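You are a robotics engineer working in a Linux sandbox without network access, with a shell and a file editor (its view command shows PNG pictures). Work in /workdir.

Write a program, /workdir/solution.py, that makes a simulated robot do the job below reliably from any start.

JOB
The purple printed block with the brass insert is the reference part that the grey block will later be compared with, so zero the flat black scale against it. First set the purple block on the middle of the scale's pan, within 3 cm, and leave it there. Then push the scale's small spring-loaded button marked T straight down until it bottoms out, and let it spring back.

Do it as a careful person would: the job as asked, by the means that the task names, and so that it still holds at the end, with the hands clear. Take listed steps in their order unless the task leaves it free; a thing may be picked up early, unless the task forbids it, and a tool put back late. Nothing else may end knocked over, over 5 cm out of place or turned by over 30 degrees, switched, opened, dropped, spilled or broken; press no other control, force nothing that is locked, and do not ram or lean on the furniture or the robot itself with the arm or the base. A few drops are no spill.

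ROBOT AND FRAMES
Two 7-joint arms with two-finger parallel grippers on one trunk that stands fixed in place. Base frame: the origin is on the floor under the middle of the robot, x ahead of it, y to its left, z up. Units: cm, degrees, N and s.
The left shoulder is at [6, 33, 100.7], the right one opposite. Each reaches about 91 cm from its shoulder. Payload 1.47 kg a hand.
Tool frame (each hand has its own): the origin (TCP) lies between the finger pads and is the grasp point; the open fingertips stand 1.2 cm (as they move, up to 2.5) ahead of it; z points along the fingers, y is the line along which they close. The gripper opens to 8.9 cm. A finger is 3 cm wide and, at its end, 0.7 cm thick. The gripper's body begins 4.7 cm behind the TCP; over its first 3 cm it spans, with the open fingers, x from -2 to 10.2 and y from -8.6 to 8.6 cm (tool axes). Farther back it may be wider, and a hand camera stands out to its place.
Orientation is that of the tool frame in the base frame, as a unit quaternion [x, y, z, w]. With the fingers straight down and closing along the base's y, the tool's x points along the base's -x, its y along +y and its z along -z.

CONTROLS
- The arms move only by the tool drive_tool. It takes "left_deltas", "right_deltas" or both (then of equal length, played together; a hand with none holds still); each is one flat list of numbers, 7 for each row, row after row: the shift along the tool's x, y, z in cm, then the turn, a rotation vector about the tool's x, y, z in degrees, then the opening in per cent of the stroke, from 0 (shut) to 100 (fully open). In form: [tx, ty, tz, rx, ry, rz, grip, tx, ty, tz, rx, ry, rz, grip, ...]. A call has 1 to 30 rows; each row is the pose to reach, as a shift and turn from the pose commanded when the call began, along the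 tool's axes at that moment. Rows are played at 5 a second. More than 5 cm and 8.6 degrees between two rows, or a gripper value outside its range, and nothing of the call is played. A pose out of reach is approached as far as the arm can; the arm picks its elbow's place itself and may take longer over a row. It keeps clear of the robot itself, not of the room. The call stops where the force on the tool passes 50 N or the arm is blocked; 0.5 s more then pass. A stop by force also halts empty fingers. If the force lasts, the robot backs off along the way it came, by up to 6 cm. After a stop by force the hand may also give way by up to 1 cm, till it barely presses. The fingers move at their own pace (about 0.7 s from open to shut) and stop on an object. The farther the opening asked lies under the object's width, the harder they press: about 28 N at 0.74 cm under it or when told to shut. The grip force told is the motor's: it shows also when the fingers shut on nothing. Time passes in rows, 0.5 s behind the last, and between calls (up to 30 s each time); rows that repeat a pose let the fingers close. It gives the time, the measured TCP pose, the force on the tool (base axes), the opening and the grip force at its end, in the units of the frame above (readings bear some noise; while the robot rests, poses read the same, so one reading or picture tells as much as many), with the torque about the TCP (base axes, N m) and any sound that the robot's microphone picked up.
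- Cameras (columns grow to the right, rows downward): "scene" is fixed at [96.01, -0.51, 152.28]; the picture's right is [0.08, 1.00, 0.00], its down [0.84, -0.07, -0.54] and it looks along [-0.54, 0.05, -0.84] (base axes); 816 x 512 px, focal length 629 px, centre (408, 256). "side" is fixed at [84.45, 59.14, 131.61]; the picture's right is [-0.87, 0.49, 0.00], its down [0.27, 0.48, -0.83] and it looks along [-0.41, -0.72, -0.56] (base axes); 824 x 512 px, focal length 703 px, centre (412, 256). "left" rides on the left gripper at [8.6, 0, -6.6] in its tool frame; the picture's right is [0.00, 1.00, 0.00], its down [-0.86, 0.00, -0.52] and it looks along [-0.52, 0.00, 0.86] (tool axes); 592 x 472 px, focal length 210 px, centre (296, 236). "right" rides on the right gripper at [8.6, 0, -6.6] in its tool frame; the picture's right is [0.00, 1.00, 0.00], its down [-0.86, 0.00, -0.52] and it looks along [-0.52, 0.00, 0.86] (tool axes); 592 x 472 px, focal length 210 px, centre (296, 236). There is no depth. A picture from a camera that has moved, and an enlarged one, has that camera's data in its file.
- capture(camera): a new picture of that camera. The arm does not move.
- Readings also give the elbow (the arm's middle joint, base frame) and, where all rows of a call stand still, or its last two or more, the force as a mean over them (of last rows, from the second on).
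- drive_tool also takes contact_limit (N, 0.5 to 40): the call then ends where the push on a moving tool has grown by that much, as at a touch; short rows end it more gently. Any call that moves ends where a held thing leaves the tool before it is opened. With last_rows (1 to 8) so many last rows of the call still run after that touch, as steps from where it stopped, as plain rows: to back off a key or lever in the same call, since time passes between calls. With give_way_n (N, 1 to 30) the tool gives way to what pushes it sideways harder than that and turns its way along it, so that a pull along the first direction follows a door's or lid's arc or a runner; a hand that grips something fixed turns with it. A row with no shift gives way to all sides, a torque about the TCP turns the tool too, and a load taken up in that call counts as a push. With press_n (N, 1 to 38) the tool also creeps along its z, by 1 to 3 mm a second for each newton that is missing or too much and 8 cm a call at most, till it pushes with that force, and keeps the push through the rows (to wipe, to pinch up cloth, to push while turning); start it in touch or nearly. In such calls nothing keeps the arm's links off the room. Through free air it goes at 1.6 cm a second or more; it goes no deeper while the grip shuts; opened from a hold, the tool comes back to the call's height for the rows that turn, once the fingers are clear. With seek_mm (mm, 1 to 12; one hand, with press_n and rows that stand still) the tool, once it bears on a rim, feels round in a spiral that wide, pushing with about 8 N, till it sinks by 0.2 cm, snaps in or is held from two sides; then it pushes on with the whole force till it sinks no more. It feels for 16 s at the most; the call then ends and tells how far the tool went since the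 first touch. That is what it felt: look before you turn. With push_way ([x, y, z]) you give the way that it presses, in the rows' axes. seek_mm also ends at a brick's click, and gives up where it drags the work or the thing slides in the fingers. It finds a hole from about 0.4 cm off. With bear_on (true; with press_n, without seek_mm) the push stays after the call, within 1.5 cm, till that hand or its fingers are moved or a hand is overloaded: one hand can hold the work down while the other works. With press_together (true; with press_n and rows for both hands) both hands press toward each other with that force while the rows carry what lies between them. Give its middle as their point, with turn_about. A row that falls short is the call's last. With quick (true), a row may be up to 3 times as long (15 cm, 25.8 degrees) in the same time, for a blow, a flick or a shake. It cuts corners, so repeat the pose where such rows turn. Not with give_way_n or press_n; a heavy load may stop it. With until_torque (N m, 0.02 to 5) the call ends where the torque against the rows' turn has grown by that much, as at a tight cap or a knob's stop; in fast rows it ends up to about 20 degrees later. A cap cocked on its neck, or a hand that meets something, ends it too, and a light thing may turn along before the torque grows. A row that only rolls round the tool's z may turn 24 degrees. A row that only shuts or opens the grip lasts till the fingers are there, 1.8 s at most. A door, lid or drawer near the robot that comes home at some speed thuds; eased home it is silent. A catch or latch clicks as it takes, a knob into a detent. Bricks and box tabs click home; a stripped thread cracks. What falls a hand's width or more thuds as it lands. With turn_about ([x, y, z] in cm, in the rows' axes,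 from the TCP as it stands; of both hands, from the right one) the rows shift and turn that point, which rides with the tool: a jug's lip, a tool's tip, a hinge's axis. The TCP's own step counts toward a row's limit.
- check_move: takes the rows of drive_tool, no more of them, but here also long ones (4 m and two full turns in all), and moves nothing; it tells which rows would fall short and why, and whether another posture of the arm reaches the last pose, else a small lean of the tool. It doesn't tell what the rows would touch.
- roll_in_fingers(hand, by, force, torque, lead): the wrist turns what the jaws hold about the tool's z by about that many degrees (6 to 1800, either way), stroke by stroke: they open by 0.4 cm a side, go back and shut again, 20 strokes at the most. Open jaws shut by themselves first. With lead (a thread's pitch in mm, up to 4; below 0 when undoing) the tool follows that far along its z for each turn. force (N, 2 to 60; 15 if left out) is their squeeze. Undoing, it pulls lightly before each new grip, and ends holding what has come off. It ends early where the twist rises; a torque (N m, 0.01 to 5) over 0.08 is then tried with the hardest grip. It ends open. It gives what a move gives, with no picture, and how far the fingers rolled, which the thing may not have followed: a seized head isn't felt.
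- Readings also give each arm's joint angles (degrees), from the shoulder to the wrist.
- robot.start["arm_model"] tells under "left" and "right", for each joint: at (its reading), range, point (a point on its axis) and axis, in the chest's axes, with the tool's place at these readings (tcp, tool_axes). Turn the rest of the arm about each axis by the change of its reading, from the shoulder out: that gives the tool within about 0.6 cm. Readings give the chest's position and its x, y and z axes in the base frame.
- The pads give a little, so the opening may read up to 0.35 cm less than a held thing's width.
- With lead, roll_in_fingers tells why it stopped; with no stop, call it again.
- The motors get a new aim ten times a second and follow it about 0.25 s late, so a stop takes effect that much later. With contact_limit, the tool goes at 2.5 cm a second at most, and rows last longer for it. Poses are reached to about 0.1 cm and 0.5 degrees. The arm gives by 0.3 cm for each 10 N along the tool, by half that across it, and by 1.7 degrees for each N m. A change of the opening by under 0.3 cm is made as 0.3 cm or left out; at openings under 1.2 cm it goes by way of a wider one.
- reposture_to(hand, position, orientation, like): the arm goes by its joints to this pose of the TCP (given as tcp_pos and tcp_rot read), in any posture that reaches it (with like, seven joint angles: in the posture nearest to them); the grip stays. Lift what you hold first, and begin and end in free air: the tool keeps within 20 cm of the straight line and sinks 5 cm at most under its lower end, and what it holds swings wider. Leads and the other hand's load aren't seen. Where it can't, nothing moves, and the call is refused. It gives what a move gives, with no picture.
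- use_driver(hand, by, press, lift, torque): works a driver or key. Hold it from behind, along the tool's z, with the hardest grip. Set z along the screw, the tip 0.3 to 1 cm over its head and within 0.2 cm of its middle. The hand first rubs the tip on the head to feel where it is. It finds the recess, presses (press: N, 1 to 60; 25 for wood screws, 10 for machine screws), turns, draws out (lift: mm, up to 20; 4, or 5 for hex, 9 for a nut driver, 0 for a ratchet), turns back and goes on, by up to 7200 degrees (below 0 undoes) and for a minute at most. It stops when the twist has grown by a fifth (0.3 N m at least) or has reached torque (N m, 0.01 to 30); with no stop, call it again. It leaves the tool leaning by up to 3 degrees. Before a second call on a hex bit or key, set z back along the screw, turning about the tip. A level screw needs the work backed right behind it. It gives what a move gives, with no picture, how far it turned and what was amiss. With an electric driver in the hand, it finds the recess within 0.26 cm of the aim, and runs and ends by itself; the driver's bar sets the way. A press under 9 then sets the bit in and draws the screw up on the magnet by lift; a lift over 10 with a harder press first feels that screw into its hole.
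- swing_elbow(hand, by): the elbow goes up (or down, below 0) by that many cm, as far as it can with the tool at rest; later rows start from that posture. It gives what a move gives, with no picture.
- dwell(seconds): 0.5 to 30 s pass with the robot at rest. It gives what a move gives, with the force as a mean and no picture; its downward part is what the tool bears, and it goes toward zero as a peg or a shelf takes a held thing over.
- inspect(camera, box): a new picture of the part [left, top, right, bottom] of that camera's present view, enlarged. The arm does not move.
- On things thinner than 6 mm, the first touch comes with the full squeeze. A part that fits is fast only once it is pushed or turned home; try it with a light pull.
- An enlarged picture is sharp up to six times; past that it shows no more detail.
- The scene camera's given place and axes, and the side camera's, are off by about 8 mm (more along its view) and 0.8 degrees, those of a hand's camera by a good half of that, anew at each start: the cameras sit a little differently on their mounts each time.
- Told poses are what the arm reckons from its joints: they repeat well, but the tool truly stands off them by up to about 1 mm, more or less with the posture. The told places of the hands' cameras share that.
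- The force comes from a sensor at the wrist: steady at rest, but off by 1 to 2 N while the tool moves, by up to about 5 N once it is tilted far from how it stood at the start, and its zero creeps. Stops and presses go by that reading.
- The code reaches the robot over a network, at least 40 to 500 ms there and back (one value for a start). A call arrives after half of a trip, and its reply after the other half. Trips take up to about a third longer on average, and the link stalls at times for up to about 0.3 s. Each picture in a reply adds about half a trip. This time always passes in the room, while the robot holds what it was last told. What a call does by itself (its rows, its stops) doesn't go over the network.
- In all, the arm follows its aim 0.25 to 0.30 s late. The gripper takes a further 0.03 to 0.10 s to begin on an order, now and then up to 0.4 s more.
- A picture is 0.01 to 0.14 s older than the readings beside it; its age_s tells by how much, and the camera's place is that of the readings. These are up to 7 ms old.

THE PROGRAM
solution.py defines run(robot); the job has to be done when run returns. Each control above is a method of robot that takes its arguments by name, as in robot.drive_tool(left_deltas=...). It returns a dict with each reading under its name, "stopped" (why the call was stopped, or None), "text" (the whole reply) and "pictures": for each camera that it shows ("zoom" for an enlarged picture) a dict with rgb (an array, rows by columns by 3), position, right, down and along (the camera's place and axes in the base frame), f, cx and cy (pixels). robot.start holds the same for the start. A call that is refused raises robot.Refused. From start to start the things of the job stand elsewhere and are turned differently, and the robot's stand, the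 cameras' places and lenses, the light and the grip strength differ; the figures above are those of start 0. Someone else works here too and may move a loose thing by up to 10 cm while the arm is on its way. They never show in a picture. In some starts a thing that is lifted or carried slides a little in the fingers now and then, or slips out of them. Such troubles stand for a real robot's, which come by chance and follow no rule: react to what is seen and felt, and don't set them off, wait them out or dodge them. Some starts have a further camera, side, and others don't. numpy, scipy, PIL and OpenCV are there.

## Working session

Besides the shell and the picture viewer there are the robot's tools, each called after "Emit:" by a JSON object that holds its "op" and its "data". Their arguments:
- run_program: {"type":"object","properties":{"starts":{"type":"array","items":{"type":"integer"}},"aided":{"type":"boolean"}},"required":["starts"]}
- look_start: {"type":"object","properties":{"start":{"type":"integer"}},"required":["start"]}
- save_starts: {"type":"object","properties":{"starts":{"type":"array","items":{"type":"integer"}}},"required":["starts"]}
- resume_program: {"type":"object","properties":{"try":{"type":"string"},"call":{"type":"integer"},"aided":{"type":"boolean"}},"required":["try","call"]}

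Start 0 reads:
time: 0.0
left_tcp_pos: [46.16, 25.29, 96.09]
left_tcp_rot: [0.0, 1.0, 0.0, 0.0]
left_ft_force: [0.0, 0.0, 0.0]
left_ft_torque: [0.0, 0.0, 0.0]
left_finger_gap: 8.88
left_grasp_force: 0.1
left_joint angles: [80.1, -25.9, -62.0, 128.8, -25.0, 66.2, -148.7]
left_elbow: [8.71, 44.19, 128.09]
right_tcp_pos: [43.53, -15.87, 102.97]
right_tcp_rot: [0.001, 1.0, 0.0, 0.0]
right_ft_force: [0.0, 0.0, 0.0]
right_ft_torque: [0.0, 0.0, 0.0]
right_finger_gap: 8.88
right_grasp_force: 0.0
right_joint angles: [83.0, -21.4, -50.3, 119.5, -16.9, 75.2, -140.7]
right_elbow: [9.12, -40.99, 129.2]
chest position: [-0.01, -0.0, 100.7]
chest axes: [[1.0, -0.0002, 0.0], [0.0002, 1.0, 0.0], [0.0, 0.0, 1.0]]
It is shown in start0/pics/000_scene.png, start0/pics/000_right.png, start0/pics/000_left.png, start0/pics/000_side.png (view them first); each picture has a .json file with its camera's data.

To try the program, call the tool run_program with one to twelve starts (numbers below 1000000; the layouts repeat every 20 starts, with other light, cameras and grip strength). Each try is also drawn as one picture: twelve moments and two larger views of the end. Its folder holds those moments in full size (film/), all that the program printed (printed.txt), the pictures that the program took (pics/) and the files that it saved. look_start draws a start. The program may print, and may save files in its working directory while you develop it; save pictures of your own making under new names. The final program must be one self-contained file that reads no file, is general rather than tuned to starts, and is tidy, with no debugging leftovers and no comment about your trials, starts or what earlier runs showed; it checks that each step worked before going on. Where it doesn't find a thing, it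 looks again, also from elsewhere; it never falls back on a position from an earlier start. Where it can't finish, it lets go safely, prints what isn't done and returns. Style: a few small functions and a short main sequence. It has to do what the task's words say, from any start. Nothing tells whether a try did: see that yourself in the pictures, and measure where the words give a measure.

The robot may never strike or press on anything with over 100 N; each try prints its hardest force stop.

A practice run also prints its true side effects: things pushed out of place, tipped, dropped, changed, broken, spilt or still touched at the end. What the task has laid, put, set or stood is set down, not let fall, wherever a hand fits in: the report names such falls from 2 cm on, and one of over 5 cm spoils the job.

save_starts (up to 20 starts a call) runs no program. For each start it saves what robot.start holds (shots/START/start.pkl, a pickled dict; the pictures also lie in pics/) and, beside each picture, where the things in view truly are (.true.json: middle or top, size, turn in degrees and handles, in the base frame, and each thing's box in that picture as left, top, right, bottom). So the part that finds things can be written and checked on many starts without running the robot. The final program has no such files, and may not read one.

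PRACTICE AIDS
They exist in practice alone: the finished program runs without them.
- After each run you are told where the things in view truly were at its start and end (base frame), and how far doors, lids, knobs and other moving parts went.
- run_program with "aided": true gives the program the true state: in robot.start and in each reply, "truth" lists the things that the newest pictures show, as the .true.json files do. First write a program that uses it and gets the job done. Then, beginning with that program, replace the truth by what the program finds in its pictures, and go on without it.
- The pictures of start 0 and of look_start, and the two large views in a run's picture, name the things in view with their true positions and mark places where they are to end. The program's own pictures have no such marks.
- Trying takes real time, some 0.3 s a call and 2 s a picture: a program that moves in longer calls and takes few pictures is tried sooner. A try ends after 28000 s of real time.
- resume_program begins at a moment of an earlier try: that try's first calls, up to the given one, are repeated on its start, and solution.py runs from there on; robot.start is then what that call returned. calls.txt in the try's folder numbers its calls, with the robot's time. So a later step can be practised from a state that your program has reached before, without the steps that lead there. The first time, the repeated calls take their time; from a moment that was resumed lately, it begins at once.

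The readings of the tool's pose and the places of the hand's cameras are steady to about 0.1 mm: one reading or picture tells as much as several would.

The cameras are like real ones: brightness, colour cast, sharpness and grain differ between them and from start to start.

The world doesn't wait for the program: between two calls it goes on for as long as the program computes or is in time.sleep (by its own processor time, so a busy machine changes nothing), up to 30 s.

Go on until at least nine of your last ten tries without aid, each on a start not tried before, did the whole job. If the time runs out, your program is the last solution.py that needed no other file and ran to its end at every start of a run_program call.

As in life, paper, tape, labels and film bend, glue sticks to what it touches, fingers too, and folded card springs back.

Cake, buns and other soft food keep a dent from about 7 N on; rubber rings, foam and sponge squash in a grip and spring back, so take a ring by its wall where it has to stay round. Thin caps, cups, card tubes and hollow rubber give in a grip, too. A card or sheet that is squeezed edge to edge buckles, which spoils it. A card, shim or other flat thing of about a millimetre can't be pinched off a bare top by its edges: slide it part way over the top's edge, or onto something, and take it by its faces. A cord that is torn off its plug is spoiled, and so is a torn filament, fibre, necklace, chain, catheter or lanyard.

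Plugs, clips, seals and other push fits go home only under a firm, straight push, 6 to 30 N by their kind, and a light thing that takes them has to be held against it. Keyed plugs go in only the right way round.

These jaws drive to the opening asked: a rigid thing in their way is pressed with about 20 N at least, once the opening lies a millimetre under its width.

```bash
cd /workdir; ls -laR . | head -50; cat start0/pics/*.json; nproc; free -g; python3 -V; pip list 2>/dev/null
```

```text
.:
total 16
drwxr-xr-x  4 agent agent 4096 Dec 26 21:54 .
drwxr-xr-x 22 root  root  4096 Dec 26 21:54 ..
drwxr-xr-x  2 agent agent 4096 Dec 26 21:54 pics
drwxr-xr-x  3 agent agent 4096 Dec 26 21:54 start0

./pics:
total 8
drwxr-xr-x 2 agent agent 4096 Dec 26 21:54 .
drwxr-xr-x 4 agent agent 4096 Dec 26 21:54 ..

./start0:
total 12
drwxr-xr-x 3 agent agent 4096 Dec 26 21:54 .
drwxr-xr-x 4 agent agent 4096 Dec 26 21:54 ..
drwxr-xr-x 2 agent agent 4096 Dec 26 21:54 pics

./start0/pics:
total 1948
drwxr-xr-x 2 agent agent   4096 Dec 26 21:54 .
drwxr-xr-x 3 agent agent   4096 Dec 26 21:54 ..
-rw-r--r-- 1 agent agent    192 Jan  1  1970 000_left.json
-rw-r--r-- 1 agent agent 401425 Jan  1  1970 000_left.png
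-rw-r--r-- 1 agent agent    193 Jan  1  1970 000_right.json
-rw-r--r-- 1 agent agent 402956 Jan  1  1970 000_right.png
-rw-r--r-- 1 agent agent    195 Jan  1  1970 000_scene.json
-rw-r--r-- 1 agent agent 536914 Jan  1  1970 000_scene.png
-rw-r--r-- 1 agent agent    192 Jan  1  1970 000_side.json
-rw-r--r-- 1 agent agent 617366 Jan  1  1970 000_side.png
{"position": [37.5, 25.22, 102.68], "right": [0.0003, 1.0, 0.0017], "down": [0.8549, -0.0011, 0.5187], "along": [0.5187, 0.0012, -0.8549], "f": 209.9, "cx": 296.0, "cy": 236.0, "age_s": 0.111}{"position": [34.89, -15.83, 109.47], "right": [0.0028, 1.0, 0.002], "down": [0.8558, -0.0034, 0.5175], "along": [0.5175, 0.0003, -0.8558], "f": 209.9, "cx": 296.0, "cy": 236.0, "age_s": 0.102}{"position": [96.01, -0.51, 152.28], "right": [0.0834, 0.9965, 0.0], "down": [0.8387, -0.0702, -0.5401], "along": [-0.5382, 0.0451, -0.8416], "f": 629.3, "cx": 408.0, "cy": 256.0, "age_s": 0.106}{"position": [84.45, 59.14, 131.61], "right": [-0.8723, 0.489, 0.0], "down": [0.2719, 0.485, -0.8312], "along": [-0.4064, -0.725, -0.556], "f": 703.4, "cx": 412.0, "cy": 256.0, "age_s": 0.097}2
               total        used        free      shared  buff/cache   available
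Mem:               3           0           3           0           0           3
Swap:              0           0           0
Python 3.13.15
```

View /workdir/start0/pics/000_scene.png

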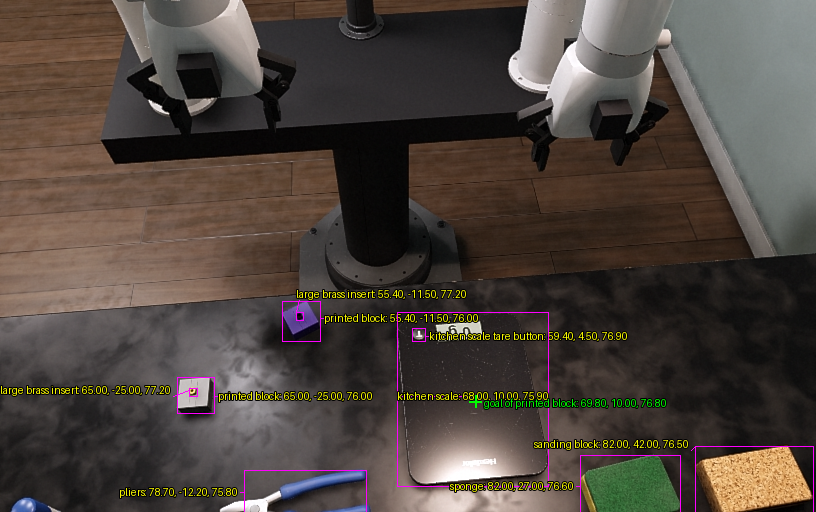

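View /workdir/start0/pics/000_right.png

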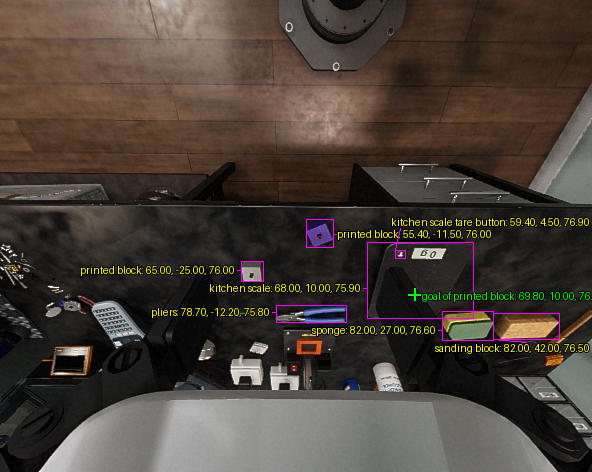

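View /workdir/start0/pics/000_left.png

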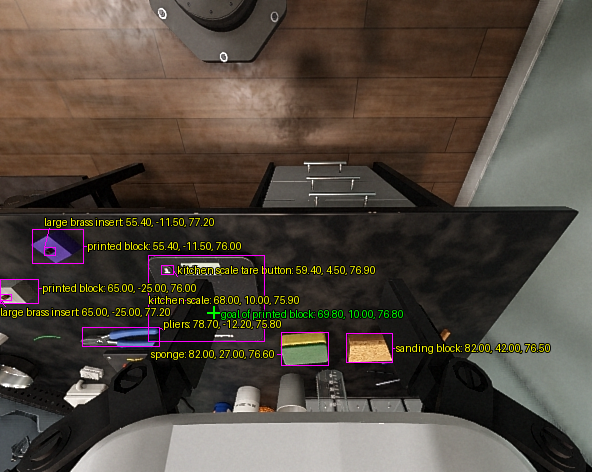

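View /workdir/start0/pics/000_side.png

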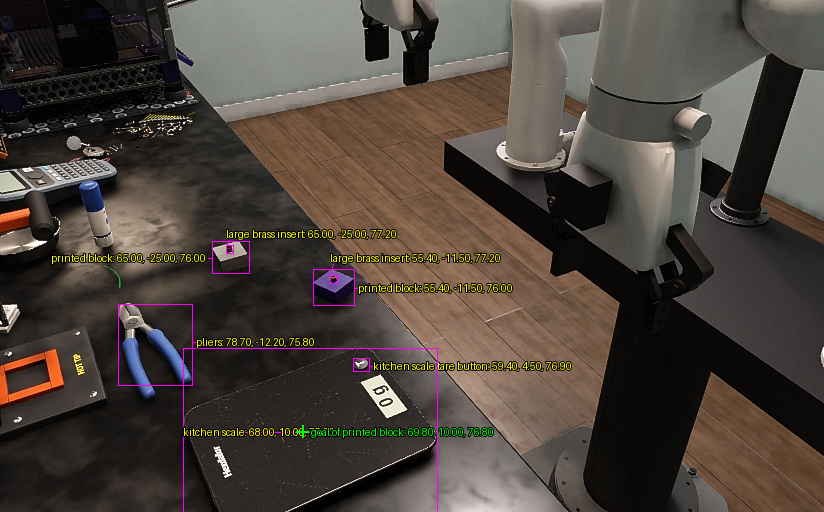

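Emit:
{"op": "save_starts", "data": {"starts": [0,1,2,3,4,5,6,7,8,9,10,11,12,13,14,15,16,17,18,19]}}

```text
shots/0: start.pkl, pics/000_scene.true.json, pics/000_right.true.json, pics/000_left.true.json, pics/000_side.true.json
shots/1: start.pkl, pics/000_scene.true.json, pics/000_right.true.json, pics/000_left.true.json, pics/000_side.true.json
shots/2: start.pkl, pics/000_scene.true.json, pics/000_right.true.json, pics/000_left.true.json, pics/000_side.true.json
shots/3: start.pkl, pics/000_scene.true.json, pics/000_right.true.json, pics/000_left.true.json, pics/000_side.true.json
shots/4: start.pkl, pics/000_scene.true.json, pics/000_right.true.json, pics/000_left.true.json, pics/000_side.true.json
shots/5: start.pkl, pics/000_scene.true.json, pics/000_right.true.json, pics/000_left.true.json, pics/000_side.true.json
shots/6: start.pkl, pics/000_scene.true.json, pics/000_right.true.json, pics/000_left.true.json, pics/000_side.true.json
shots/7: start.pkl, pics/000_scene.true.json, pics/000_right.true.json, pics/000_left.true.json, pics/000_side.true.json
shots/8: start.pkl, pics/000_scene.true.json, pics/000_right.true.json, pics/000_left.true.json, pics/000_side.true.json
shots/9: start.pkl, pics/000_scene.true.json, pics/000_right.true.json, pics/000_left.true.json, pics/000_side.true.json
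shots/10: start.pkl, pics/000_scene.true.json, pics/000_right.true.json, pics/000_left.true.json, pics/000_side.true.json
shots/11: start.pkl, pics/000_scene.true.json, pics/000_right.true.json, pics/000_left.true.json, pics/000_side.true.json
shots/12: start.pkl, pics/000_scene.true.json, pics/000_right.true.json, pics/000_left.true.json, pics/000_side.true.json
shots/13: start.pkl, pics/000_scene.true.json, pics/000_right.true.json, pics/000_left.true.json, pics/000_side.true.json
shots/14: start.pkl, pics/000_scene.true.json, pics/000_right.true.json, pics/000_left.true.json, pics/000_side.true.json
shots/15: start.pkl, pics/000_scene.true.json, pics/000_right.true.json, pics/000_left.true.json, pics/000_side.true.json
shots/16: start.pkl, pics/000_scene.true.json, pics/000_right.true.json, pics/000_left.true.json, pics/000_side.true.json
shots/17: start.pkl, pics/000_scene.true.json, pics/000_right.true.json, pics/000_left.true.json, pics/000_side.true.json
shots/18: start.pkl, pics/000_scene.true.json, pics/000_right.true.json, pics/000_left.true.json, pics/000_side.true.json
shots/19: start.pkl, pics/000_scene.true.json, pics/000_right.true.json, pics/000_left.true.json, pics/000_side.true.json
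```

```bash
cd /workdir; ls -R shots/0; cat shots/0/pics/000_scene.true.json; python3 -c "
import pickle
s=pickle.load(open('shots/0/start.pkl','rb'))
for k,v in s.items():
    if k=='pictures':
        for c,p in v.items(): print(c,{a:(b.shape if a=='rgb' else b) for a,b in p.items()})
    else: print(k,repr(v))
"
```

```text
shots/0:
pics
start.pkl

shots/0/pics:
000_left.json
000_left.png
000_left.true.json
000_right.json
000_right.png
000_right.true.json
000_scene.json
000_scene.png
000_scene.true.json
000_side.json
000_side.png
000_side.true.json
{"time_s": 0.0, "things": [{"name": "printed block", "centre": [55.4, -11.5, 76.0], "size": [3.8, 3.8, 2.0], "yaw": 115.0, "tilt": 0, "foot_top_z": [75.0, 77.0], "box": [282, 301, 320, 341]}, {"name": "kitchen scale pan", "top": [69.8, 10.0, 76.8], "size": [14.6, 14.0], "yaw": -90.0}, {"name": "kitchen scale tare button", "centre": [59.4, 4.5, 76.9], "handles": [[59.4, 4.5, 77.1]], "moves": "slides", "axis": [0.0, 0.0, -1.0], "now": -0.0, "shut_open": [0.0, 0.2], "box": [412, 328, 425, 341]}, {"name": "large brass insert", "centre": [55.4, -11.5, 77.2], "moves": "slides", "axis": [0.0, 0.0, -1.0], "now": 0.0, "shut_open": [0.0, 0.6], "box": [296, 312, 303, 320]}, {"name": "kitchen scale", "centre": [68.0, 10.0, 75.9], "size": [17.0, 22.0, 1.8], "yaw": -90.0, "tilt": 0, "foot_top_z": [75.0, 76.8], "box": [397, 312, 548, 486]}, {"name": "large brass insert", "centre": [65.0, -25.0, 77.2], "moves": "slides", "axis": [0.0, 0.0, -1.0], "now": 0.0, "shut_open": [0.0, 0.6], "box": [189, 388, 197, 396]}, {"name": "printed block", "centre": [65.0, -25.0, 76.0], "size": [3.8, 3.8, 2.0], "yaw": -90.0, "tilt": 0, "foot_top_z": [75.0, 77.0], "box": [177, 377, 214, 413]}, {"name": "sponge", "centre": [82.0, 27.0, 76.6], "corners": [[85.6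, 23.0, 75.3], [84.3, 31.8, 75.3], [78.4, 31.0, 76.7], [79.7, 22.1, 77.9]], "top_z": 78.2, "box": [580, 455, 680, 512]}, {"name": "sanding block", "centre": [82.0, 42.0, 76.5], "size": [11.0, 6.2, 3.0], "yaw": -86.0, "tilt": 0, "foot_top_z": [75.0, 78.0], "box": [695, 446, 813, 512]}, {"name": "pliers", "centre": [78.7, -12.2, 75.8], "size": [17.3, 4.0, 1.6], "yaw": -86.0, "tilt": 1, "foot_top_z": [74.8, 76.7], "handles": [[79.2, -8.1, 75.7]], "box": [244, 470, 366, 512]}]}stopped None
text 'time: 0.0\nleft_tcp_pos: [46.16, 25.29, 96.09]\nleft_tcp_rot: [0.0, 1.0, 0.0, 0.0]\nleft_ft_force: [0.0, 0.0, 0.0]\nleft_ft_torque: [0.0, 0.0, 0.0]\nleft_finger_gap: 8.88\nleft_grasp_force: 0.1\nleft_joint angles: [80.1, -25.9, -62.0, 128.8, -25.0, 66.2, -148.7]\nleft_elbow: [8.71, 44.19, 128.09]\nright_tcp_pos: [43.53, -15.87, 102.97]\nright_tcp_rot: [0.001, 1.0, 0.0, 0.0]\nright_ft_force: [0.0, 0.0, 0.0]\nright_ft_torque: [0.0, 0.0, 0.0]\nright_finger_gap: 8.88\nright_grasp_force: 0.0\nright_joint angles: [83.0, -21.4, -50.3, 119.5, -16.9, 75.2, -140.7]\nright_elbow: [9.12, -40.99, 129.2]\nchest position: [-0.01, -0.0, 100.7]\nchest axes: [[1.0, -0.0002, 0.0], [0.0002, 1.0, 0.0], [0.0, 0.0, 1.0]]'
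time 0.0
left_tcp_pos [46.16, 25.29, 96.09]
left_tcp_rot [0.0, 1.0, 0.0, 0.0]
left_ft_force [0.0, 0.0, 0.0]
left_ft_torque [0.0, 0.0, 0.0]
left_finger_gap 8.88
left_grasp_force 0.1
left_joint angles [80.1, -25.9, -62.0, 128.8, -25.0, 66.2, -148.7]
left_elbow [8.71, 44.19, 128.09]
right_tcp_pos [43.53, -15.87, 102.97]
right_tcp_rot [0.001, 1.0, 0.0, 0.0]
right_ft_force [0.0, 0.0, 0.0]
right_ft_torque [0.0, 0.0, 0.0]
right_finger_gap 8.88
right_grasp_force 0.0
right_joint angles [83.0, -21.4, -50.3, 119.5, -16.9, 75.2, -140.7]
right_elbow [9.12, -40.99, 129.2]
chest position [-0.01, -0.0, 100.7]
chest axes [[1.0, -0.0002, 0.0], [0.0002, 1.0, 0.0], [0.0, 0.0, 1.0]]
scene {'position': array([ 96.01,  -0.51, 152.28]), 'right': array([0.0834, 0.9965, 0.    ]), 'down': array([ 0.8387, -0.0702, -0.5401]), 'along': array([-0.5382,  0.0451, -0.8416]), 'f': 629.3, 'cx': 408.0, 'cy': 256.0, 'age_s': 0.106, 'rgb': (512, 816, 3)}
right {'position': array([ 34.89, -15.83, 109.47]), 'right': array([0.0028, 1.    , 0.002 ]), 'down': array([ 0.8558, -0.0034,  0.5175]), 'along': array([ 5.175e-01,  3.000e-04, -8.558e-01]), 'f': 209.9, 'cx': 296.0, 'cy': 236.0, 'age_s': 0.102, 'rgb': (472, 592, 3)}
left {'position': array([ 37.5 ,  25.22, 102.68]), 'right': array([3.0e-04, 1.0e+00, 1.7e-03]), 'down': array([ 0.8549, -0.0011,  0.5187]), 'along': array([ 0.5187,  0.0012, -0.8549]), 'f': 209.9, 'cx': 296.0, 'cy': 236.0, 'age_s': 0.111, 'rgb': (472, 592, 3)}
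side {'position': array([ 84.45,  59.14, 131.61]), 'right': array([-0.8723,  0.489 ,  0.    ]), 'down': array([ 0.2719,  0.485 , -0.8312]), 'along': array([-0.4064, -0.725 , -0.556 ]), 'f': 703.4, 'cx': 412.0, 'cy': 256.0, 'age_s': 0.097, 'rgb': (512, 824, 3)}
arm_model {'left': {'at': [80.08, -25.93, -61.99, 128.75, -24.98, 66.21, -148.68], 'range': [[-175.0, 175.0], [-116.0, 118.0], [-175.0, 175.0], [-3.0, 181.0], [-175.0, 175.0], [-95.0, 178.0], [-175.0, 175.0]], 'point': [[6.0, 33.0, 0.0], [6.0, 33.0, 0.0], [3.79, 45.62, 26.35], [8.74, 44.23, 27.43], [39.64, 29.27, 20.06], [39.64, 29.27, 20.06], [46.14, 25.32, 10.37]], 'axis': [[0.0, 0.0, -1.0], [0.9851, 0.1723, 0.0], [0.0753, -0.4307, -0.8994], [0.3258, 0.863, -0.386], [-0.7821, 0.4754, 0.4029], [0.5197, 0.8544, 0.0006], [-0.0008, -0.0002, 1.0]], 'slides': [False, False, False, False, False, False, False], 'tcp': [46.16, 25.33, -4.61], 'tool_axes': [[-1.0, -0.0002, -0.0008], [-0.0002, 1.0, 0.0002], [0.0008, 0.0002, -1.0]]}, 'right': {'at': [82.99, -21.43, -50.29, 119.48, -16.87, 75.23, -140.73], 'range': [[-175.0, 175.0], [-116.0, 118.0], [-175.0, 175.0], [-3.0, 181.0], [-175.0, 175.0], [-95.0, 178.0], [-175.0, 175.0]], 'point': [[6.0, -33.0, 0.0], [6.0, -33.0, 0.0], [4.69, -43.62, 27.27], [9.08, -41.02, 28.5], [37.65, -20.66, 26.94], [37.65, -20.66, 26.94], [43.54, -15.86, 17.24]], 'axis': [[0.0, 0.0, 1.0], [-0.9925, 0.1221, 0.0], [-0.0446, -0.3626, 0.9309], [-0.5467, 0.7888, 0.281], [0.7498, 0.6105, -0.2549], [-0.6313, 0.7755, 0.0005], [-0.0003, 0.0004, -1.0]], 'slides': [False, False, False, False, False, False, False], 'tcp': [43.54, -15.85, 2.26], 'tool_axes': [[-1.0, 0.0022, 0.0003], [0.0022, 1.0, 0.0004], [-0.0003, 0.0004, -1.0]]}}
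```

```bash
cd /workdir; cat > summ.py <<'E'
import pickle, json, glob, sys, numpy as np
from PIL import Image
ids=[int(a) for a in sys.argv[1:]]
for i in ids:
    s=pickle.load(open(f'shots/{i}/start.pkl','rb'))
    th={}
    allt=[]
    for f in glob.glob(f'shots/{i}/pics/*.true.json'):
        for t in json.load(open(f))['things']:
            key=(t['name'],tuple(t.get('centre',t.get('top',[]))))
            th.setdefault(key,(t,[]))[1].append(f.split('_')[-1].split('.')[0])
    print('==',i,list(s['pictures']),'L',s['left_tcp_pos'],s['left_tcp_rot'],'R',s['right_tcp_pos'],s['right_tcp_rot'],'chest',s['chest position'], 'scene',s['pictures']['scene']['position'],s['pictures']['scene']['f'],s['pictures']['left']['f'])
    for k,(t,c) in sorted(th.items()):
        if 'insert' in k[0]: continue
        print('   ',k,t.get('size'),t.get('yaw'),t.get('handles') if 'button' in k[0] else '',c)
E
python3 summ.py $(seq 0 19)
```

```text
== 0 ['scene', 'right', 'left', 'side'] L [46.16, 25.29, 96.09] [0.0, 1.0, 0.0, 0.0] R [43.53, -15.87, 102.97] [0.001, 1.0, 0.0, 0.0] chest [-0.01, -0.0, 100.7] scene [ 96.01  -0.51 152.28] 629.3 209.9
    ('kitchen scale', (68.0, 10.0, 75.9)) [17.0, 22.0, 1.8] -90.0  ['side', 'scene', 'right', 'left']
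    ('kitchen scale pan', (69.8, 10.0, 76.8)) [14.6, 14.0] -90.0  ['side', 'scene', 'right', 'left']
    ('kitchen scale tare button', (59.4, 4.5, 76.9)) None None [[59.4, 4.5, 77.1]] ['side', 'scene', 'right', 'left']
    ('pliers', (78.7, -12.2, 75.8)) [17.3, 4.0, 1.6] -86.0  ['side', 'scene', 'right', 'left']
    ('printed block', (55.4, -11.5, 76.0)) [3.8, 3.8, 2.0] 115.0  ['side', 'scene', 'right', 'left']
    ('printed block', (65.0, -25.0, 76.0)) [3.8, 3.8, 2.0] -90.0  ['side', 'scene', 'right', 'left']
    ('sanding block', (82.0, 42.0, 76.5)) [11.0, 6.2, 3.0] -86.0  ['side', 'scene', 'right', 'left']
    ('sponge', (82.0, 27.0, 76.6)) None None  ['side', 'scene', 'right', 'left']
== 1 ['scene', 'right', 'left', 'side'] L [48.91, 21.35, 96.87] [0.0, 1.0, 0.001, 0.0] R [55.02, -27.47, 99.26] [-0.001, 1.0, 0.001, 0.001] chest [-0.0, 0.0, 100.69] scene [ 87.95  48.43 137.5 ] 637.4 209.9
    ('filament end', (84.9, -29.5, 75.2)) [6.6, 1.2, 0.5] -82.0  ['side', 'scene', 'right', 'left']
    ('glue stick', (84.5, -39.0, 79.8)) [2.5, 2.4, 9.7] -90.0  ['side', 'scene', 'right', 'left']
    ('kitchen scale', (73.0, 10.0, 75.9)) [17.0, 22.0, 1.8] -90.0  ['side', 'scene', 'right', 'left']
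    ('kitchen scale pan', (74.8, 10.0, 76.8)) [14.6, 14.0] -90.0  ['side', 'scene', 'right', 'left']
    ('kitchen scale tare button', (64.4, 4.5, 76.9)) None None [[64.4, 4.5, 77.1]] ['side', 'scene', 'right', 'left']
    ('pliers', (83.7, -12.2, 75.8)) [17.3, 4.0, 1.6] -86.0  ['side', 'scene', 'right', 'left']
    ('printed block', (61.5, -22.4, 76.0)) [3.8, 3.8, 2.0] -82.0  ['side', 'scene', 'right', 'left']
    ('printed block', (70.0, -25.0, 76.0)) [3.8, 3.8, 2.0] -90.0  ['side', 'scene', 'right', 'left']
    ('sponge', (87.0, 27.0, 76.6)) None None  ['side', 'scene', 'right', 'left']
== 2 ['scene', 'right', 'left', 'side'] L [41.51, 20.51, 104.7] [0.0, 1.0, -0.001, 0.0] R [54.55, -25.71, 95.59] [0.002, 1.0, 0.0, 0.0] chest [-0.02, -0.01, 100.7] scene [1.0838e+02 1.2000e-01 1.5145e+02] 655.2 209.9
    ('filament end', (84.9, -29.5, 75.2)) [6.6, 1.2, 0.5] -82.0  ['side', 'scene', 'right', 'left']
    ('glue stick', (84.5, -39.0, 79.8)) [2.5, 2.4, 9.7] -90.0  ['side', 'scene', 'right', 'left']
    ('kitchen scale', (73.0, 10.0, 75.9)) [17.0, 22.0, 1.8] -90.0  ['side', 'scene', 'right', 'left']
    ('kitchen scale pan', (74.8, 10.0, 76.8)) [14.6, 14.0] -90.0  ['side', 'scene', 'right', 'left']
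    ('kitchen scale tare button', (64.4, 4.5, 76.9)) None None [[64.4, 4.5, 77.1]] ['side', 'scene', 'right', 'left']
    ('pliers', (83.7, -12.2, 75.8)) [17.3, 4.0, 1.6] -86.0  ['side', 'scene', 'right', 'left']
    ('press handle', (97.1, -12.0, 95.4)) None None  ['side', 'scene', 'right', 'left']
    ('printed block', (64.4, -12.8, 76.0)) [3.8, 3.8, 2.0] -138.0  ['side', 'scene', 'right', 'left']
    ('printed block', (70.0, -25.0, 76.0)) [3.8, 3.8, 2.0] -90.0  ['side', 'scene', 'right', 'left']
== 3 ['scene', 'right', 'left', 'side'] L [46.52, 26.25, 96.37] [-0.001, 1.0, 0.002, -0.001] R [46.07, -19.44, 96.39] [0.001, 1.0, 0.0, 0.0] chest [-0.01, -0.0, 100.69] scene [ 97.17  -5.21 150.79] 663.3 209.9
    ('filament end', (74.9, -24.5, 75.2)) [6.6, 1.2, 0.5] -82.0  ['side', 'scene', 'right', 'left']
    ('glue stick', (74.5, -34.0, 79.8)) [2.5, 2.4, 9.7] -90.0  ['side', 'scene', 'right', 'left']
    ('kitchen scale', (63.0, 15.0, 75.9)) [17.0, 22.0, 1.8] -90.0  ['side', 'scene', 'right', 'left']
    ('kitchen scale pan', (64.8, 15.0, 76.8)) [14.6, 14.0] -90.0  ['side', 'scene', 'right', 'left']
    ('kitchen scale tare button', (54.4, 9.5, 76.9)) None None [[54.4, 9.5, 77.1]] ['side', 'scene', 'right', 'left']
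    ('pliers', (73.7, -7.2, 75.8)) [17.3, 4.0, 1.6] -86.0  ['side', 'scene', 'right', 'left']
    ('press handle', (87.1, -7.0, 95.4)) None None  ['side', 'scene', 'right', 'left']
    ('printed block', (50.6, -16.9, 76.0)) [3.8, 3.8, 2.0] -74.0  ['side', 'scene', 'right', 'left']
    ('printed block', (60.0, -20.0, 76.0)) [3.8, 3.8, 2.0] -90.0  ['side', 'scene', 'right', 'left']
    ('sanding block', (77.0, 47.0, 76.5)) [11.0, 6.2, 3.0] -86.0  ['side', 'scene', 'right', 'left']
    ('sponge', (77.0, 32.0, 76.6)) None None  ['side', 'scene', 'right', 'left']
== 4 ['scene', 'right', 'left', 'side'] L [47.61, 24.2, 98.51] [0.0, 1.0, 0.0, 0.001] R [41.83, -19.85, 102.37] [-0.001, 1.0, 0.0, 0.001] chest [0.01, 0.02, 100.69] scene [ 87.99  35.7  146.57] 703.4 209.9
    ('kitchen scale', (68.0, 5.0, 75.9)) [17.0, 22.0, 1.8] -90.0  ['side', 'scene', 'right', 'left']
    ('kitchen scale pan', (69.8, 5.0, 76.8)) [14.6, 14.0] -90.0  ['side', 'scene', 'right', 'left']
    ('kitchen scale tare button', (59.4, -0.5, 76.9)) None None [[59.4, -0.5, 77.1]] ['side', 'scene', 'right', 'left']
    ('printed block', (64.3, -9.5, 76.0)) [3.8, 3.8, 2.0] 130.0  ['side', 'scene', 'right', 'left']
    ('printed block', (65.0, -30.0, 76.0)) [3.8, 3.8, 2.0] -90.0  ['side', 'scene', 'right', 'left']
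    ('sanding block', (82.0, 37.0, 76.5)) [11.0, 6.2, 3.0] -86.0  ['side', 'scene', 'right', 'left']
    ('sponge', (82.0, 22.0, 76.6)) None None  ['side', 'scene', 'right', 'left']
== 5 ['scene', 'right', 'left', 'side'] L [48.42, 22.51, 98.48] [0.0, 1.0, 0.0, 0.001] R [44.73, -11.77, 98.79] [-0.001, 1.0, -0.001, 0.0] chest [-0.0, -0.01, 100.69] scene [ 87.11 -45.85 134.35] 703.4 209.9
    ('filament end', (79.9, -24.5, 75.2)) [6.6, 1.2, 0.5] -82.0  ['side', 'scene', 'right', 'left']
    ('kitchen scale', (68.0, 15.0, 75.9)) [17.0, 22.0, 1.8] -90.0  ['side', 'scene', 'right', 'left']
    ('kitchen scale pan', (69.8, 15.0, 76.8)) [14.6, 14.0] -90.0  ['side', 'scene', 'right', 'left']
    ('kitchen scale tare button', (59.4, 9.5, 76.9)) None None [[59.4, 9.5, 77.1]] ['side', 'scene', 'right', 'left']
    ('pliers', (78.7, -7.2, 75.8)) [17.3, 4.0, 1.6] -86.0  ['side', 'scene', 'right', 'left']
    ('printed block', (56.4, -10.4, 76.0)) [3.8, 3.8, 2.0] -85.0  ['side', 'scene', 'right', 'left']
    ('printed block', (65.0, -20.0, 76.0)) [3.8, 3.8, 2.0] -90.0  ['side', 'scene', 'right', 'left']
    ('sponge', (82.0, 32.0, 76.6)) None None  ['side', 'scene', 'right', 'left']
== 6 ['scene', 'right', 'left', 'side'] L [48.03, 27.53, 99.51] [0.0, 1.0, 0.0, 0.001] R [54.79, -20.92, 98.31] [0.0, 1.0, 0.0, 0.0] chest [-0.01, -0.01, 100.7] scene [ 99.89 -29.69 129.03] 703.4 209.9
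    ('failed print', (89.0, -21.2, 75.6)) [4.3, 3.2, 1.2] -115.0  ['side', 'scene', 'right', 'left']
    ('filament end', (74.9, -24.5, 75.2)) [6.6, 1.2, 0.5] -82.0  ['side', 'scene', 'right', 'left']
    ('glue stick', (74.5, -34.0, 79.8)) [2.5, 2.4, 9.7] -90.0  ['side', 'scene', 'right', 'left']
    ("iron's lead", (91.9, -2.7, 97.2)) None None  ['side', 'scene', 'right', 'left']
    ('kitchen scale', (63.0, 15.0, 75.9)) [17.0, 22.0, 1.8] -90.0  ['side', 'scene', 'right', 'left']
    ('kitchen scale pan', (64.8, 15.0, 76.8)) [14.6, 14.0] -90.0  ['side', 'scene', 'right', 'left']
    ('kitchen scale tare button', (54.4, 9.5, 76.9)) None None [[54.4, 9.5, 77.1]] ['side', 'scene', 'right', 'left']
    ('pliers', (73.7, -7.2, 75.8)) [17.3, 4.0, 1.6] -86.0  ['side', 'scene', 'right', 'left']
    ('press handle', (87.1, -7.0, 95.4)) None None  ['side', 'scene', 'right', 'left']
    ('printed block', (57.5, -0.5, 76.0)) [3.8, 3.8, 2.0] 15.0  ['side', 'scene', 'right', 'left']
    ('printed block', (60.0, -20.0, 76.0)) [3.8, 3.8, 2.0] -90.0  ['side', 'scene', 'right', 'left']
    ('sanding block', (77.0, 47.0, 76.5)) [11.0, 6.2, 3.0] -86.0  ['side', 'scene', 'right', 'left']
    ('sponge', (77.0, 32.0, 76.6)) None None  ['side', 'scene', 'right', 'left']
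    ('steel parts dish', (85.0, -37.5, 76.6)) [11.2, 11.0, 3.2] -90.0  ['side', 'scene', 'right', 'left']
== 7 ['scene', 'right', 'left', 'side'] L [43.14, 16.76, 101.01] [0.0, 1.0, 0.0, 0.0] R [41.54, -20.29, 101.42] [-0.001, 1.0, 0.0, 0.0] chest [-0.01, -0.01, 100.69] scene [ 91.79  37.98 139.03] 677.0 209.9
    ('kitchen scale', (68.0, 5.0, 75.9)) [17.0, 22.0, 1.8] -90.0  ['side', 'scene', 'right', 'left']
    ('kitchen scale pan', (69.8, 5.0, 76.8)) [14.6, 14.0] -90.0  ['side', 'scene', 'right', 'left']
    ('kitchen scale tare button', (59.4, -0.5, 76.9)) None None [[59.4, -0.5, 77.1]] ['side', 'scene', 'right', 'left']
    ('pliers', (78.7, -17.2, 75.8)) [17.3, 4.0, 1.6] -86.0  ['side', 'scene', 'right', 'left']
    ('printed block', (55.5, -20.3, 76.0)) [3.8, 3.8, 2.0] -21.0  ['side', 'scene', 'right', 'left']
    ('printed block', (65.0, -30.0, 76.0)) [3.8, 3.8, 2.0] -90.0  ['side', 'scene', 'right', 'left']
== 8 ['scene', 'right', 'left', 'side'] L [44.35, 13.14, 104.89] [0.0, 1.0, 0.0, 0.0] R [56.75, -33.07, 98.87] [-0.001, 1.0, 0.0, 0.0] chest [0.0, 0.01, 100.69] scene [ 94.36  26.85 138.68] 592.3 209.9
    ('failed print', (89.0, -26.2, 75.6)) [4.3, 3.2, 1.2] -115.0  ['side', 'scene', 'right', 'left']
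    ('filament end', (74.9, -29.4, 75.2)) [6.6, 1.2, 0.5] -82.0  ['side', 'scene', 'right', 'left']
    ('glue stick', (74.5, -39.0, 79.8)) [2.5, 2.4, 9.7] -90.0  ['side', 'scene', 'right', 'left']
    ('kitchen scale', (63.0, 10.0, 75.9)) [17.0, 22.0, 1.8] -90.0  ['side', 'scene', 'right', 'left']
    ('kitchen scale pan', (64.8, 10.0, 76.8)) [14.6, 14.0] -90.0  ['side', 'scene', 'right', 'left']
    ('kitchen scale tare button', (54.4, 4.5, 76.9)) None None [[54.4, 4.5, 77.1]] ['side', 'scene', 'right', 'left']
    ('label maker', (78.9, -58.4, 77.5)) [10.8, 20.2, 4.9] -76.0  ['side', 'scene', 'right', 'left']
    ('label maker power button', (80.2, -55.2, 79.0)) None None [[80.2, -55.2, 79.1]] ['side', 'scene', 'right', 'left']
    ('label maker print button', (81.6, -60.7, 79.0)) None None [[81.6, -60.7, 79.1]] ['side', 'scene', 'right', 'left']
    ('pliers', (73.7, -12.1, 75.8)) [17.3, 4.0, 1.6] -86.0  ['side', 'scene', 'right', 'left']
    ('press handle', (87.1, -12.0, 95.4)) None None  ['side', 'scene', 'right', 'left']
    ('printed block', (48.6, -21.3, 76.0)) [3.8, 3.8, 2.0] 93.0  ['side', 'scene', 'right', 'left']
    ('printed block', (60.0, -25.0, 76.0)) [3.8, 3.8, 2.0] -90.0  ['side', 'scene', 'right', 'left']
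    ('steel parts dish', (85.0, -42.5, 76.6)) [11.2, 11.0, 3.2] -90.0  ['side', 'scene', 'right', 'left']
== 9 ['scene', 'right', 'left', 'side'] L [60.9, 26.16, 96.05] [0.001, 1.0, 0.0, 0.001] R [47.37, -18.99, 98.31] [0.0, 1.0, 0.0, 0.001] chest [0.0, 0.01, 100.72] scene [102.99 -14.9  140.63] 626.5 209.9
    ('brass brush', (84.7, 52.0, 75.6)) [14.5, 1.2, 2.0] -5.0  ['side', 'scene', 'right', 'left']
    ('glue stick', (79.5, -44.0, 79.8)) [2.5, 2.4, 9.7] -90.0  ['side', 'scene', 'right', 'left']
    ('kitchen scale', (68.0, 5.0, 75.9)) [17.0, 22.0, 1.8] -90.0  ['side', 'scene', 'right', 'left']
    ('kitchen scale pan', (69.8, 5.0, 76.8)) [14.6, 14.0] -90.0  ['side', 'scene', 'right', 'left']
    ('kitchen scale tare button', (59.4, -0.5, 76.9)) None None [[59.4, -0.5, 77.1]] ['side', 'scene', 'right', 'left']
    ('lab beaker', (97.0, 29.0, 79.7)) [7.5, 7.1, 9.5] -90.0  ['side', 'scene', 'right', 'left']
    ('pliers', (78.7, -17.2, 75.8)) [17.3, 4.0, 1.6] -86.0  ['side', 'scene', 'right', 'left']
    ('press handle', (92.1, -17.0, 95.4)) None None  ['side', 'scene', 'right', 'left']
    ('printed block', (58.6, -9.8, 76.0)) [3.8, 3.8, 2.0] 0.0  ['side', 'scene', 'right', 'left']
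    ('printed block', (65.0, -30.0, 76.0)) [3.8, 3.8, 2.0] -90.0  ['side', 'scene', 'right', 'left']
    ('printed cup', (99.0, 19.0, 78.5)) [7.2, 7.0, 7.0] -90.0  ['side', 'scene', 'right', 'left']
    ('sanding block', (82.0, 37.0, 76.5)) [11.0, 6.2, 3.0] -86.0  ['side', 'scene', 'right', 'left']
    ('short hex key', (96.3, 41.8, 75.1)) [7.2, 1.9, 0.2] -102.0  ['side', 'scene', 'right', 'left']
    ('sponge', (82.0, 22.0, 76.6)) None None  ['side', 'scene', 'right', 'left']
== 10 ['scene', 'right', 'left', 'side'] L [46.42, 26.47, 97.75] [0.0, 1.0, 0.0, 0.001] R [43.77, -14.98, 103.16] [0.0, 1.0, 0.0, 0.0] chest [0.01, 0.0, 100.7] scene [106.51  43.93 133.02] 653.3 209.9
    ('kitchen scale', (73.0, 15.0, 75.9)) [17.0, 22.0, 1.8] -90.0  ['side', 'scene', 'right', 'left']
    ('kitchen scale pan', (74.8, 15.0, 76.8)) [14.6, 14.0] -90.0  ['side', 'scene', 'right', 'left']
    ('kitchen scale tare button', (64.4, 9.5, 76.9)) None None [[64.4, 9.5, 77.1]] ['side', 'scene', 'right', 'left']
    ('printed block', (58.0, -8.1, 76.0)) [3.8, 3.8, 2.0] -179.0  ['side', 'scene', 'right', 'left']
    ('printed block', (70.0, -20.0, 76.0)) [3.8, 3.8, 2.0] -90.0  ['side', 'scene', 'right', 'left']
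== 11 ['scene', 'right', 'left', 'side'] L [44.93, 28.87, 101.5] [0.0, 1.0, 0.0, 0.0] R [44.53, -12.48, 98.49] [-0.001, 1.0, -0.001, -0.001] chest [-0.01, -0.01, 100.7] scene [ 74.81  45.32 147.41] 699.9 209.9
    ('filament end', (79.9, -24.5, 75.2)) [6.6, 1.2, 0.5] -82.0  ['side', 'scene', 'right', 'left']
    ('kitchen scale', (68.0, 15.0, 75.9)) [17.0, 22.0, 1.8] -90.0  ['side', 'scene', 'right', 'left']
    ('kitchen scale pan', (69.8, 15.0, 76.8)) [14.6, 14.0] -90.0  ['side', 'scene', 'right', 'left']
    ('kitchen scale tare button', (59.4, 9.5, 76.9)) None None [[59.4, 9.5, 77.1]] ['side', 'scene', 'right', 'left']
    ('pliers', (78.7, -7.2, 75.8)) [17.3, 4.0, 1.6] -86.0  ['side', 'scene', 'right', 'left']
    ('printed block', (64.6, -2.0, 76.0)) [3.8, 3.8, 2.0] 9.0  ['side', 'scene', 'right', 'left']
    ('printed block', (65.0, -20.0, 76.0)) [3.8, 3.8, 2.0] -90.0  ['side', 'scene', 'right', 'left']
    ('sponge', (82.0, 32.0, 76.6)) None None  ['side', 'scene', 'right', 'left']
== 12 ['scene', 'right', 'left', 'side'] L [43.91, 14.73, 104.83] [0.0, 1.0, 0.0, 0.001] R [43.1, -16.79, 101.02] [0.0, 1.0, 0.0, 0.0] chest [0.0, -0.01, 100.7] scene [101.28 -28.85 130.74] 669.3 209.9
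    ('filament end', (74.9, -34.5, 75.2)) [6.6, 1.2, 0.5] -82.0  ['side', 'scene', 'right', 'left']
    ('kitchen scale', (63.0, 5.0, 75.9)) [17.0, 22.0, 1.8] -90.0  ['side', 'scene', 'right', 'left']
    ('kitchen scale pan', (64.8, 5.0, 76.8)) [14.6, 14.0] -90.0  ['side', 'scene', 'right', 'left']
    ('kitchen scale tare button', (54.4, -0.5, 76.9)) None None [[54.4, -0.5, 77.1]] ['side', 'scene', 'right', 'left']
    ('pliers', (73.7, -17.2, 75.8)) [17.3, 4.0, 1.6] -86.0  ['side', 'scene', 'right', 'left']
    ('press handle', (87.1, -17.0, 95.4)) None None  ['side', 'scene', 'right', 'left']
    ('printed block', (58.6, -9.6, 76.0)) [3.8, 3.8, 2.0] 70.0  ['side', 'scene', 'right', 'left']
    ('printed block', (60.0, -30.0, 76.0)) [3.8, 3.8, 2.0] -90.0  ['side', 'scene', 'right', 'left']
    ('sponge', (77.0, 22.0, 76.6)) None None  ['side', 'scene', 'right', 'left']
== 13 ['scene', 'right', 'left', 'side'] L [46.41, 19.03, 98.61] [0.0, 1.0, 0.0, 0.0] R [55.55, -30.16, 101.12] [0.001, 1.0, -0.001, 0.001] chest [-0.01, 0.0, 100.7] scene [ 99.14  13.35 145.83] 609.7 209.9
    ('filament end', (79.9, -29.5, 75.2)) [6.6, 1.2, 0.5] -82.0  ['side', 'scene', 'right', 'left']
    ('glue stick', (79.5, -39.0, 79.8)) [2.5, 2.4, 9.7] -90.0  ['side', 'scene', 'right', 'left']
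    ('kitchen scale', (68.0, 10.0, 75.9)) [17.0, 22.0, 1.8] -90.0  ['side', 'scene', 'right', 'left']
    ('kitchen scale pan', (69.8, 10.0, 76.8)) [14.6, 14.0] -90.0  ['side', 'scene', 'right', 'left']
    ('kitchen scale tare button', (59.4, 4.5, 76.9)) None None [[59.4, 4.5, 77.1]] ['side', 'scene', 'right', 'left']
    ('pliers', (78.7, -12.2, 75.8)) [17.3, 4.0, 1.6] -86.0  ['side', 'scene', 'right', 'left']
    ('press handle', (92.1, -12.0, 95.4)) None None  ['side', 'scene', 'right', 'left']
    ('printed block', (62.7, -19.2, 76.0)) [3.8, 3.8, 2.0] -180.0  ['side', 'scene', 'right', 'left']
    ('printed block', (65.0, -25.0, 76.0)) [3.8, 3.8, 2.0] -90.0  ['side', 'scene', 'right', 'left']
    ('sponge', (82.0, 27.0, 76.6)) None None  ['side', 'scene', 'right', 'left']
    ('steel parts dish', (90.0, -42.5, 76.6)) [11.2, 11.0, 3.2] -90.0  ['side', 'scene', 'right', 'left']
== 14 ['scene', 'right', 'left', 'side'] L [42.01, 19.38, 104.72] [0.0, 1.0, 0.0, 0.0] R [42.62, -18.09, 105.56] [0.001, 1.0, 0.002, 0.001] chest [0.01, 0.01, 100.69] scene [ 85.82 -71.76 160.38] 703.4 209.9
    ('glue stick', (74.5, -34.0, 79.8)) [2.5, 2.4, 9.7] -90.0  ['side', 'scene', 'right', 'left']
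    ('kitchen scale', (63.0, 15.0, 75.9)) [17.0, 22.0, 1.8] -90.0  ['side', 'scene', 'right', 'left']
    ('kitchen scale pan', (64.8, 15.0, 76.8)) [14.6, 14.0] -90.0  ['side', 'scene', 'right', 'left']
    ('kitchen scale tare button', (54.4, 9.5, 76.9)) None None [[54.4, 9.5, 77.1]] ['side', 'scene', 'right', 'left']
    ('pliers', (73.7, -7.2, 75.8)) [17.3, 4.0, 1.6] -86.0  ['side', 'scene', 'right', 'left']
    ('printed block', (52.1, -10.1, 76.0)) [3.8, 3.8, 2.0] 26.0  ['side', 'scene', 'right', 'left']
    ('printed block', (60.0, -20.0, 76.0)) [3.8, 3.8, 2.0] -90.0  ['side', 'scene', 'right', 'left']
== 15 ['scene', 'right', 'left', 'side'] L [43.16, 31.52, 99.81] [-0.001, 1.0, -0.001, 0.001] R [53.22, -18.84, 95.42] [0.0, 1.0, 0.0, 0.0] chest [0.01, 0.01, 100.7] scene [ 68.43 -32.31 149.09] 703.4 209.9
    ('failed print', (89.0, -21.2, 75.6)) [4.3, 3.2, 1.2] -115.0  ['side', 'scene', 'right', 'left']
    ('filament end', (74.9, -24.5, 75.2)) [6.6, 1.2, 0.5] -82.0  ['side', 'scene', 'right', 'left']
    ('glue stick', (74.5, -34.0, 79.8)) [2.5, 2.4, 9.7] -90.0  ['side', 'scene', 'right', 'left']
    ("iron's lead", (91.9, -2.7, 97.2)) None None  ['side', 'scene', 'right', 'left']
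    ('kitchen scale', (63.0, 15.0, 75.9)) [17.0, 22.0, 1.8] -90.0  ['side', 'scene', 'right', 'left']
    ('kitchen scale pan', (64.8, 15.0, 76.8)) [14.6, 14.0] -90.0  ['side', 'scene', 'right', 'left']
    ('kitchen scale tare button', (54.4, 9.5, 76.9)) None None [[54.4, 9.5, 77.1]] ['side', 'scene', 'right', 'left']
    ('pliers', (73.7, -7.2, 75.8)) [17.3, 4.0, 1.6] -86.0  ['side', 'scene', 'right', 'left']
    ('press handle', (87.1, -7.0, 95.4)) None None  ['side', 'scene', 'right', 'left']
    ('printed block', (59.9, 1.1, 76.0)) [3.8, 3.8, 2.0] 71.0  ['side', 'scene', 'right', 'left']
    ('printed block', (60.0, -20.0, 76.0)) [3.8, 3.8, 2.0] -90.0  ['side', 'scene', 'right', 'left']
    ('sponge', (77.0, 32.0, 76.6)) None None  ['side', 'scene', 'right', 'left']
    ('steel parts dish', (85.0, -37.5, 76.6)) [11.2, 11.0, 3.2] -90.0  ['side', 'scene', 'right', 'left']
== 16 ['scene', 'right', 'left', 'side'] L [44.99, 22.18, 105.99] [0.0, 1.0, 0.0, -0.001] R [44.53, -12.59, 100.58] [0.0, 1.0, 0.0, 0.0] chest [0.01, 0.01, 100.68] scene [ 89.92  46.69 139.54] 657.5 209.9
    ('kitchen scale', (68.0, 15.0, 75.9)) [17.0, 22.0, 1.8] -90.0  ['side', 'scene', 'right', 'left']
    ('kitchen scale pan', (69.8, 15.0, 76.8)) [14.6, 14.0] -90.0  ['side', 'scene', 'right', 'left']
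    ('kitchen scale tare button', (59.4, 9.5, 76.9)) None None [[59.4, 9.5, 77.1]] ['side', 'scene', 'right', 'left']
    ('pliers', (78.7, -7.1, 75.8)) [17.3, 4.0, 1.6] -86.0  ['side', 'scene', 'right', 'left']
    ('printed block', (55.7, -7.9, 76.0)) [3.8, 3.8, 2.0] -36.0  ['side', 'scene', 'right', 'left']
    ('printed block', (65.0, -20.0, 76.0)) [3.8, 3.8, 2.0] -90.0  ['side', 'scene', 'right', 'left']
== 17 ['scene', 'right', 'left', 'side'] L [43.58, 15.47, 102.9] [-0.001, 1.0, -0.001, 0.0] R [41.83, -19.82, 104.4] [0.001, 1.0, 0.0, 0.0] chest [-0.0, 0.0, 100.7] scene [110.95  10.59 136.09] 611.2 209.9
    ('kitchen scale', (68.0, 10.0, 75.9)) [17.0, 22.0, 1.8] -90.0  ['side', 'scene', 'right', 'left']
    ('kitchen scale pan', (69.8, 10.0, 76.8)) [14.6, 14.0] -90.0  ['side', 'scene', 'right', 'left']
    ('kitchen scale tare button', (59.4, 4.5, 76.9)) None None [[59.4, 4.5, 77.1]] ['side', 'scene', 'right', 'left']
    ('printed block', (53.8, -17.0, 76.0)) [3.8, 3.8, 2.0] 12.0  ['side', 'scene', 'right', 'left']
    ('printed block', (65.0, -25.0, 76.0)) [3.8, 3.8, 2.0] -90.0  ['side', 'scene', 'right', 'left']
== 18 ['scene', 'right', 'left', 'side'] L [42.44, 18.39, 103.49] [0.0, 1.0, 0.0, -0.001] R [44.26, -13.57, 102.0] [0.0, 1.0, 0.0, 0.0] chest [-0.02, 0.02, 100.7] scene [103.69  68.69 163.11] 703.4 209.9
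    ('kitchen scale', (73.0, 15.0, 75.9)) [17.0, 22.0, 1.8] -90.0  ['side', 'scene', 'right', 'left']
    ('kitchen scale pan', (74.8, 15.0, 76.8)) [14.6, 14.0] -90.0  ['side', 'scene', 'right', 'left']
    ('kitchen scale tare button', (64.4, 9.5, 76.9)) None None [[64.4, 9.5, 77.1]] ['side', 'scene', 'right', 'left']
    ('printed block', (70.0, -20.0, 76.0)) [3.8, 3.8, 2.0] -90.0  ['side', 'scene', 'right', 'left']
    ('printed block', (71.4, -6.3, 76.0)) [3.8, 3.8, 2.0] 155.0  ['side', 'scene', 'right', 'left']
== 19 ['scene', 'right', 'left', 'side'] L [41.12, 21.21, 104.83] [0.0, 1.0, -0.001, 0.0] R [41.21, -21.1, 104.29] [0.001, 1.0, 0.0, 0.0] chest [0.01, 0.0, 100.72] scene [ 77.46  50.3  142.75] 617.3 209.9
    ('kitchen scale', (73.0, 10.0, 75.9)) [17.0, 22.0, 1.8] -90.0  ['side', 'scene', 'right', 'left']
    ('kitchen scale pan', (74.8, 10.0, 76.8)) [14.6, 14.0] -90.0  ['side', 'scene', 'right', 'left']
    ('kitchen scale tare button', (64.4, 4.5, 76.9)) None None [[64.4, 4.5, 77.1]] ['side', 'scene', 'right', 'left']
    ('printed block', (59.8, -13.4, 76.0)) [3.8, 3.8, 2.0] 11.0  ['side', 'scene', 'right', 'left']
    ('printed block', (70.0, -25.0, 76.0)) [3.8, 3.8, 2.0] -90.0  ['side', 'scene', 'right', 'left']
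```

```bash
cd /workdir; cat > mont.py <<'E'
import sys
from PIL import Image, ImageDraw
def mont(files,out,cols,w):
    ims=[Image.open(f).convert('RGB') for f in files]
    h=max(int(im.height*w/im.width) for im in ims)
    rows=(len(ims)+cols-1)//cols
    M=Image.new('RGB',(cols*w,rows*h))
    for k,(im,f) in enumerate(zip(ims,files)):
        im=im.resize((w,int(im.height*w/im.width)),Image.LANCZOS)
        ImageDraw.Draw(im).text((3,3),f[-40:],fill=(255,255,0))
        M.paste(im,((k%cols)*w,(k//cols)*h))
    M.save(out)
if __name__=='__main__':
    mont(sys.argv[4:],sys.argv[1],int(sys.argv[2]),int(sys.argv[3]))
E
mkdir -p tmp; python3 mont.py tmp/m1.png 3 660 $(for i in $(seq 0 11); do echo shots/$i/pics/000_scene.png; done);python3 mont.py tmp/m2.png 3 660 $(for i in $(seq 12 19); do echo shots/$i/pics/000_scene.png; done)
```

```text
(no output)
```

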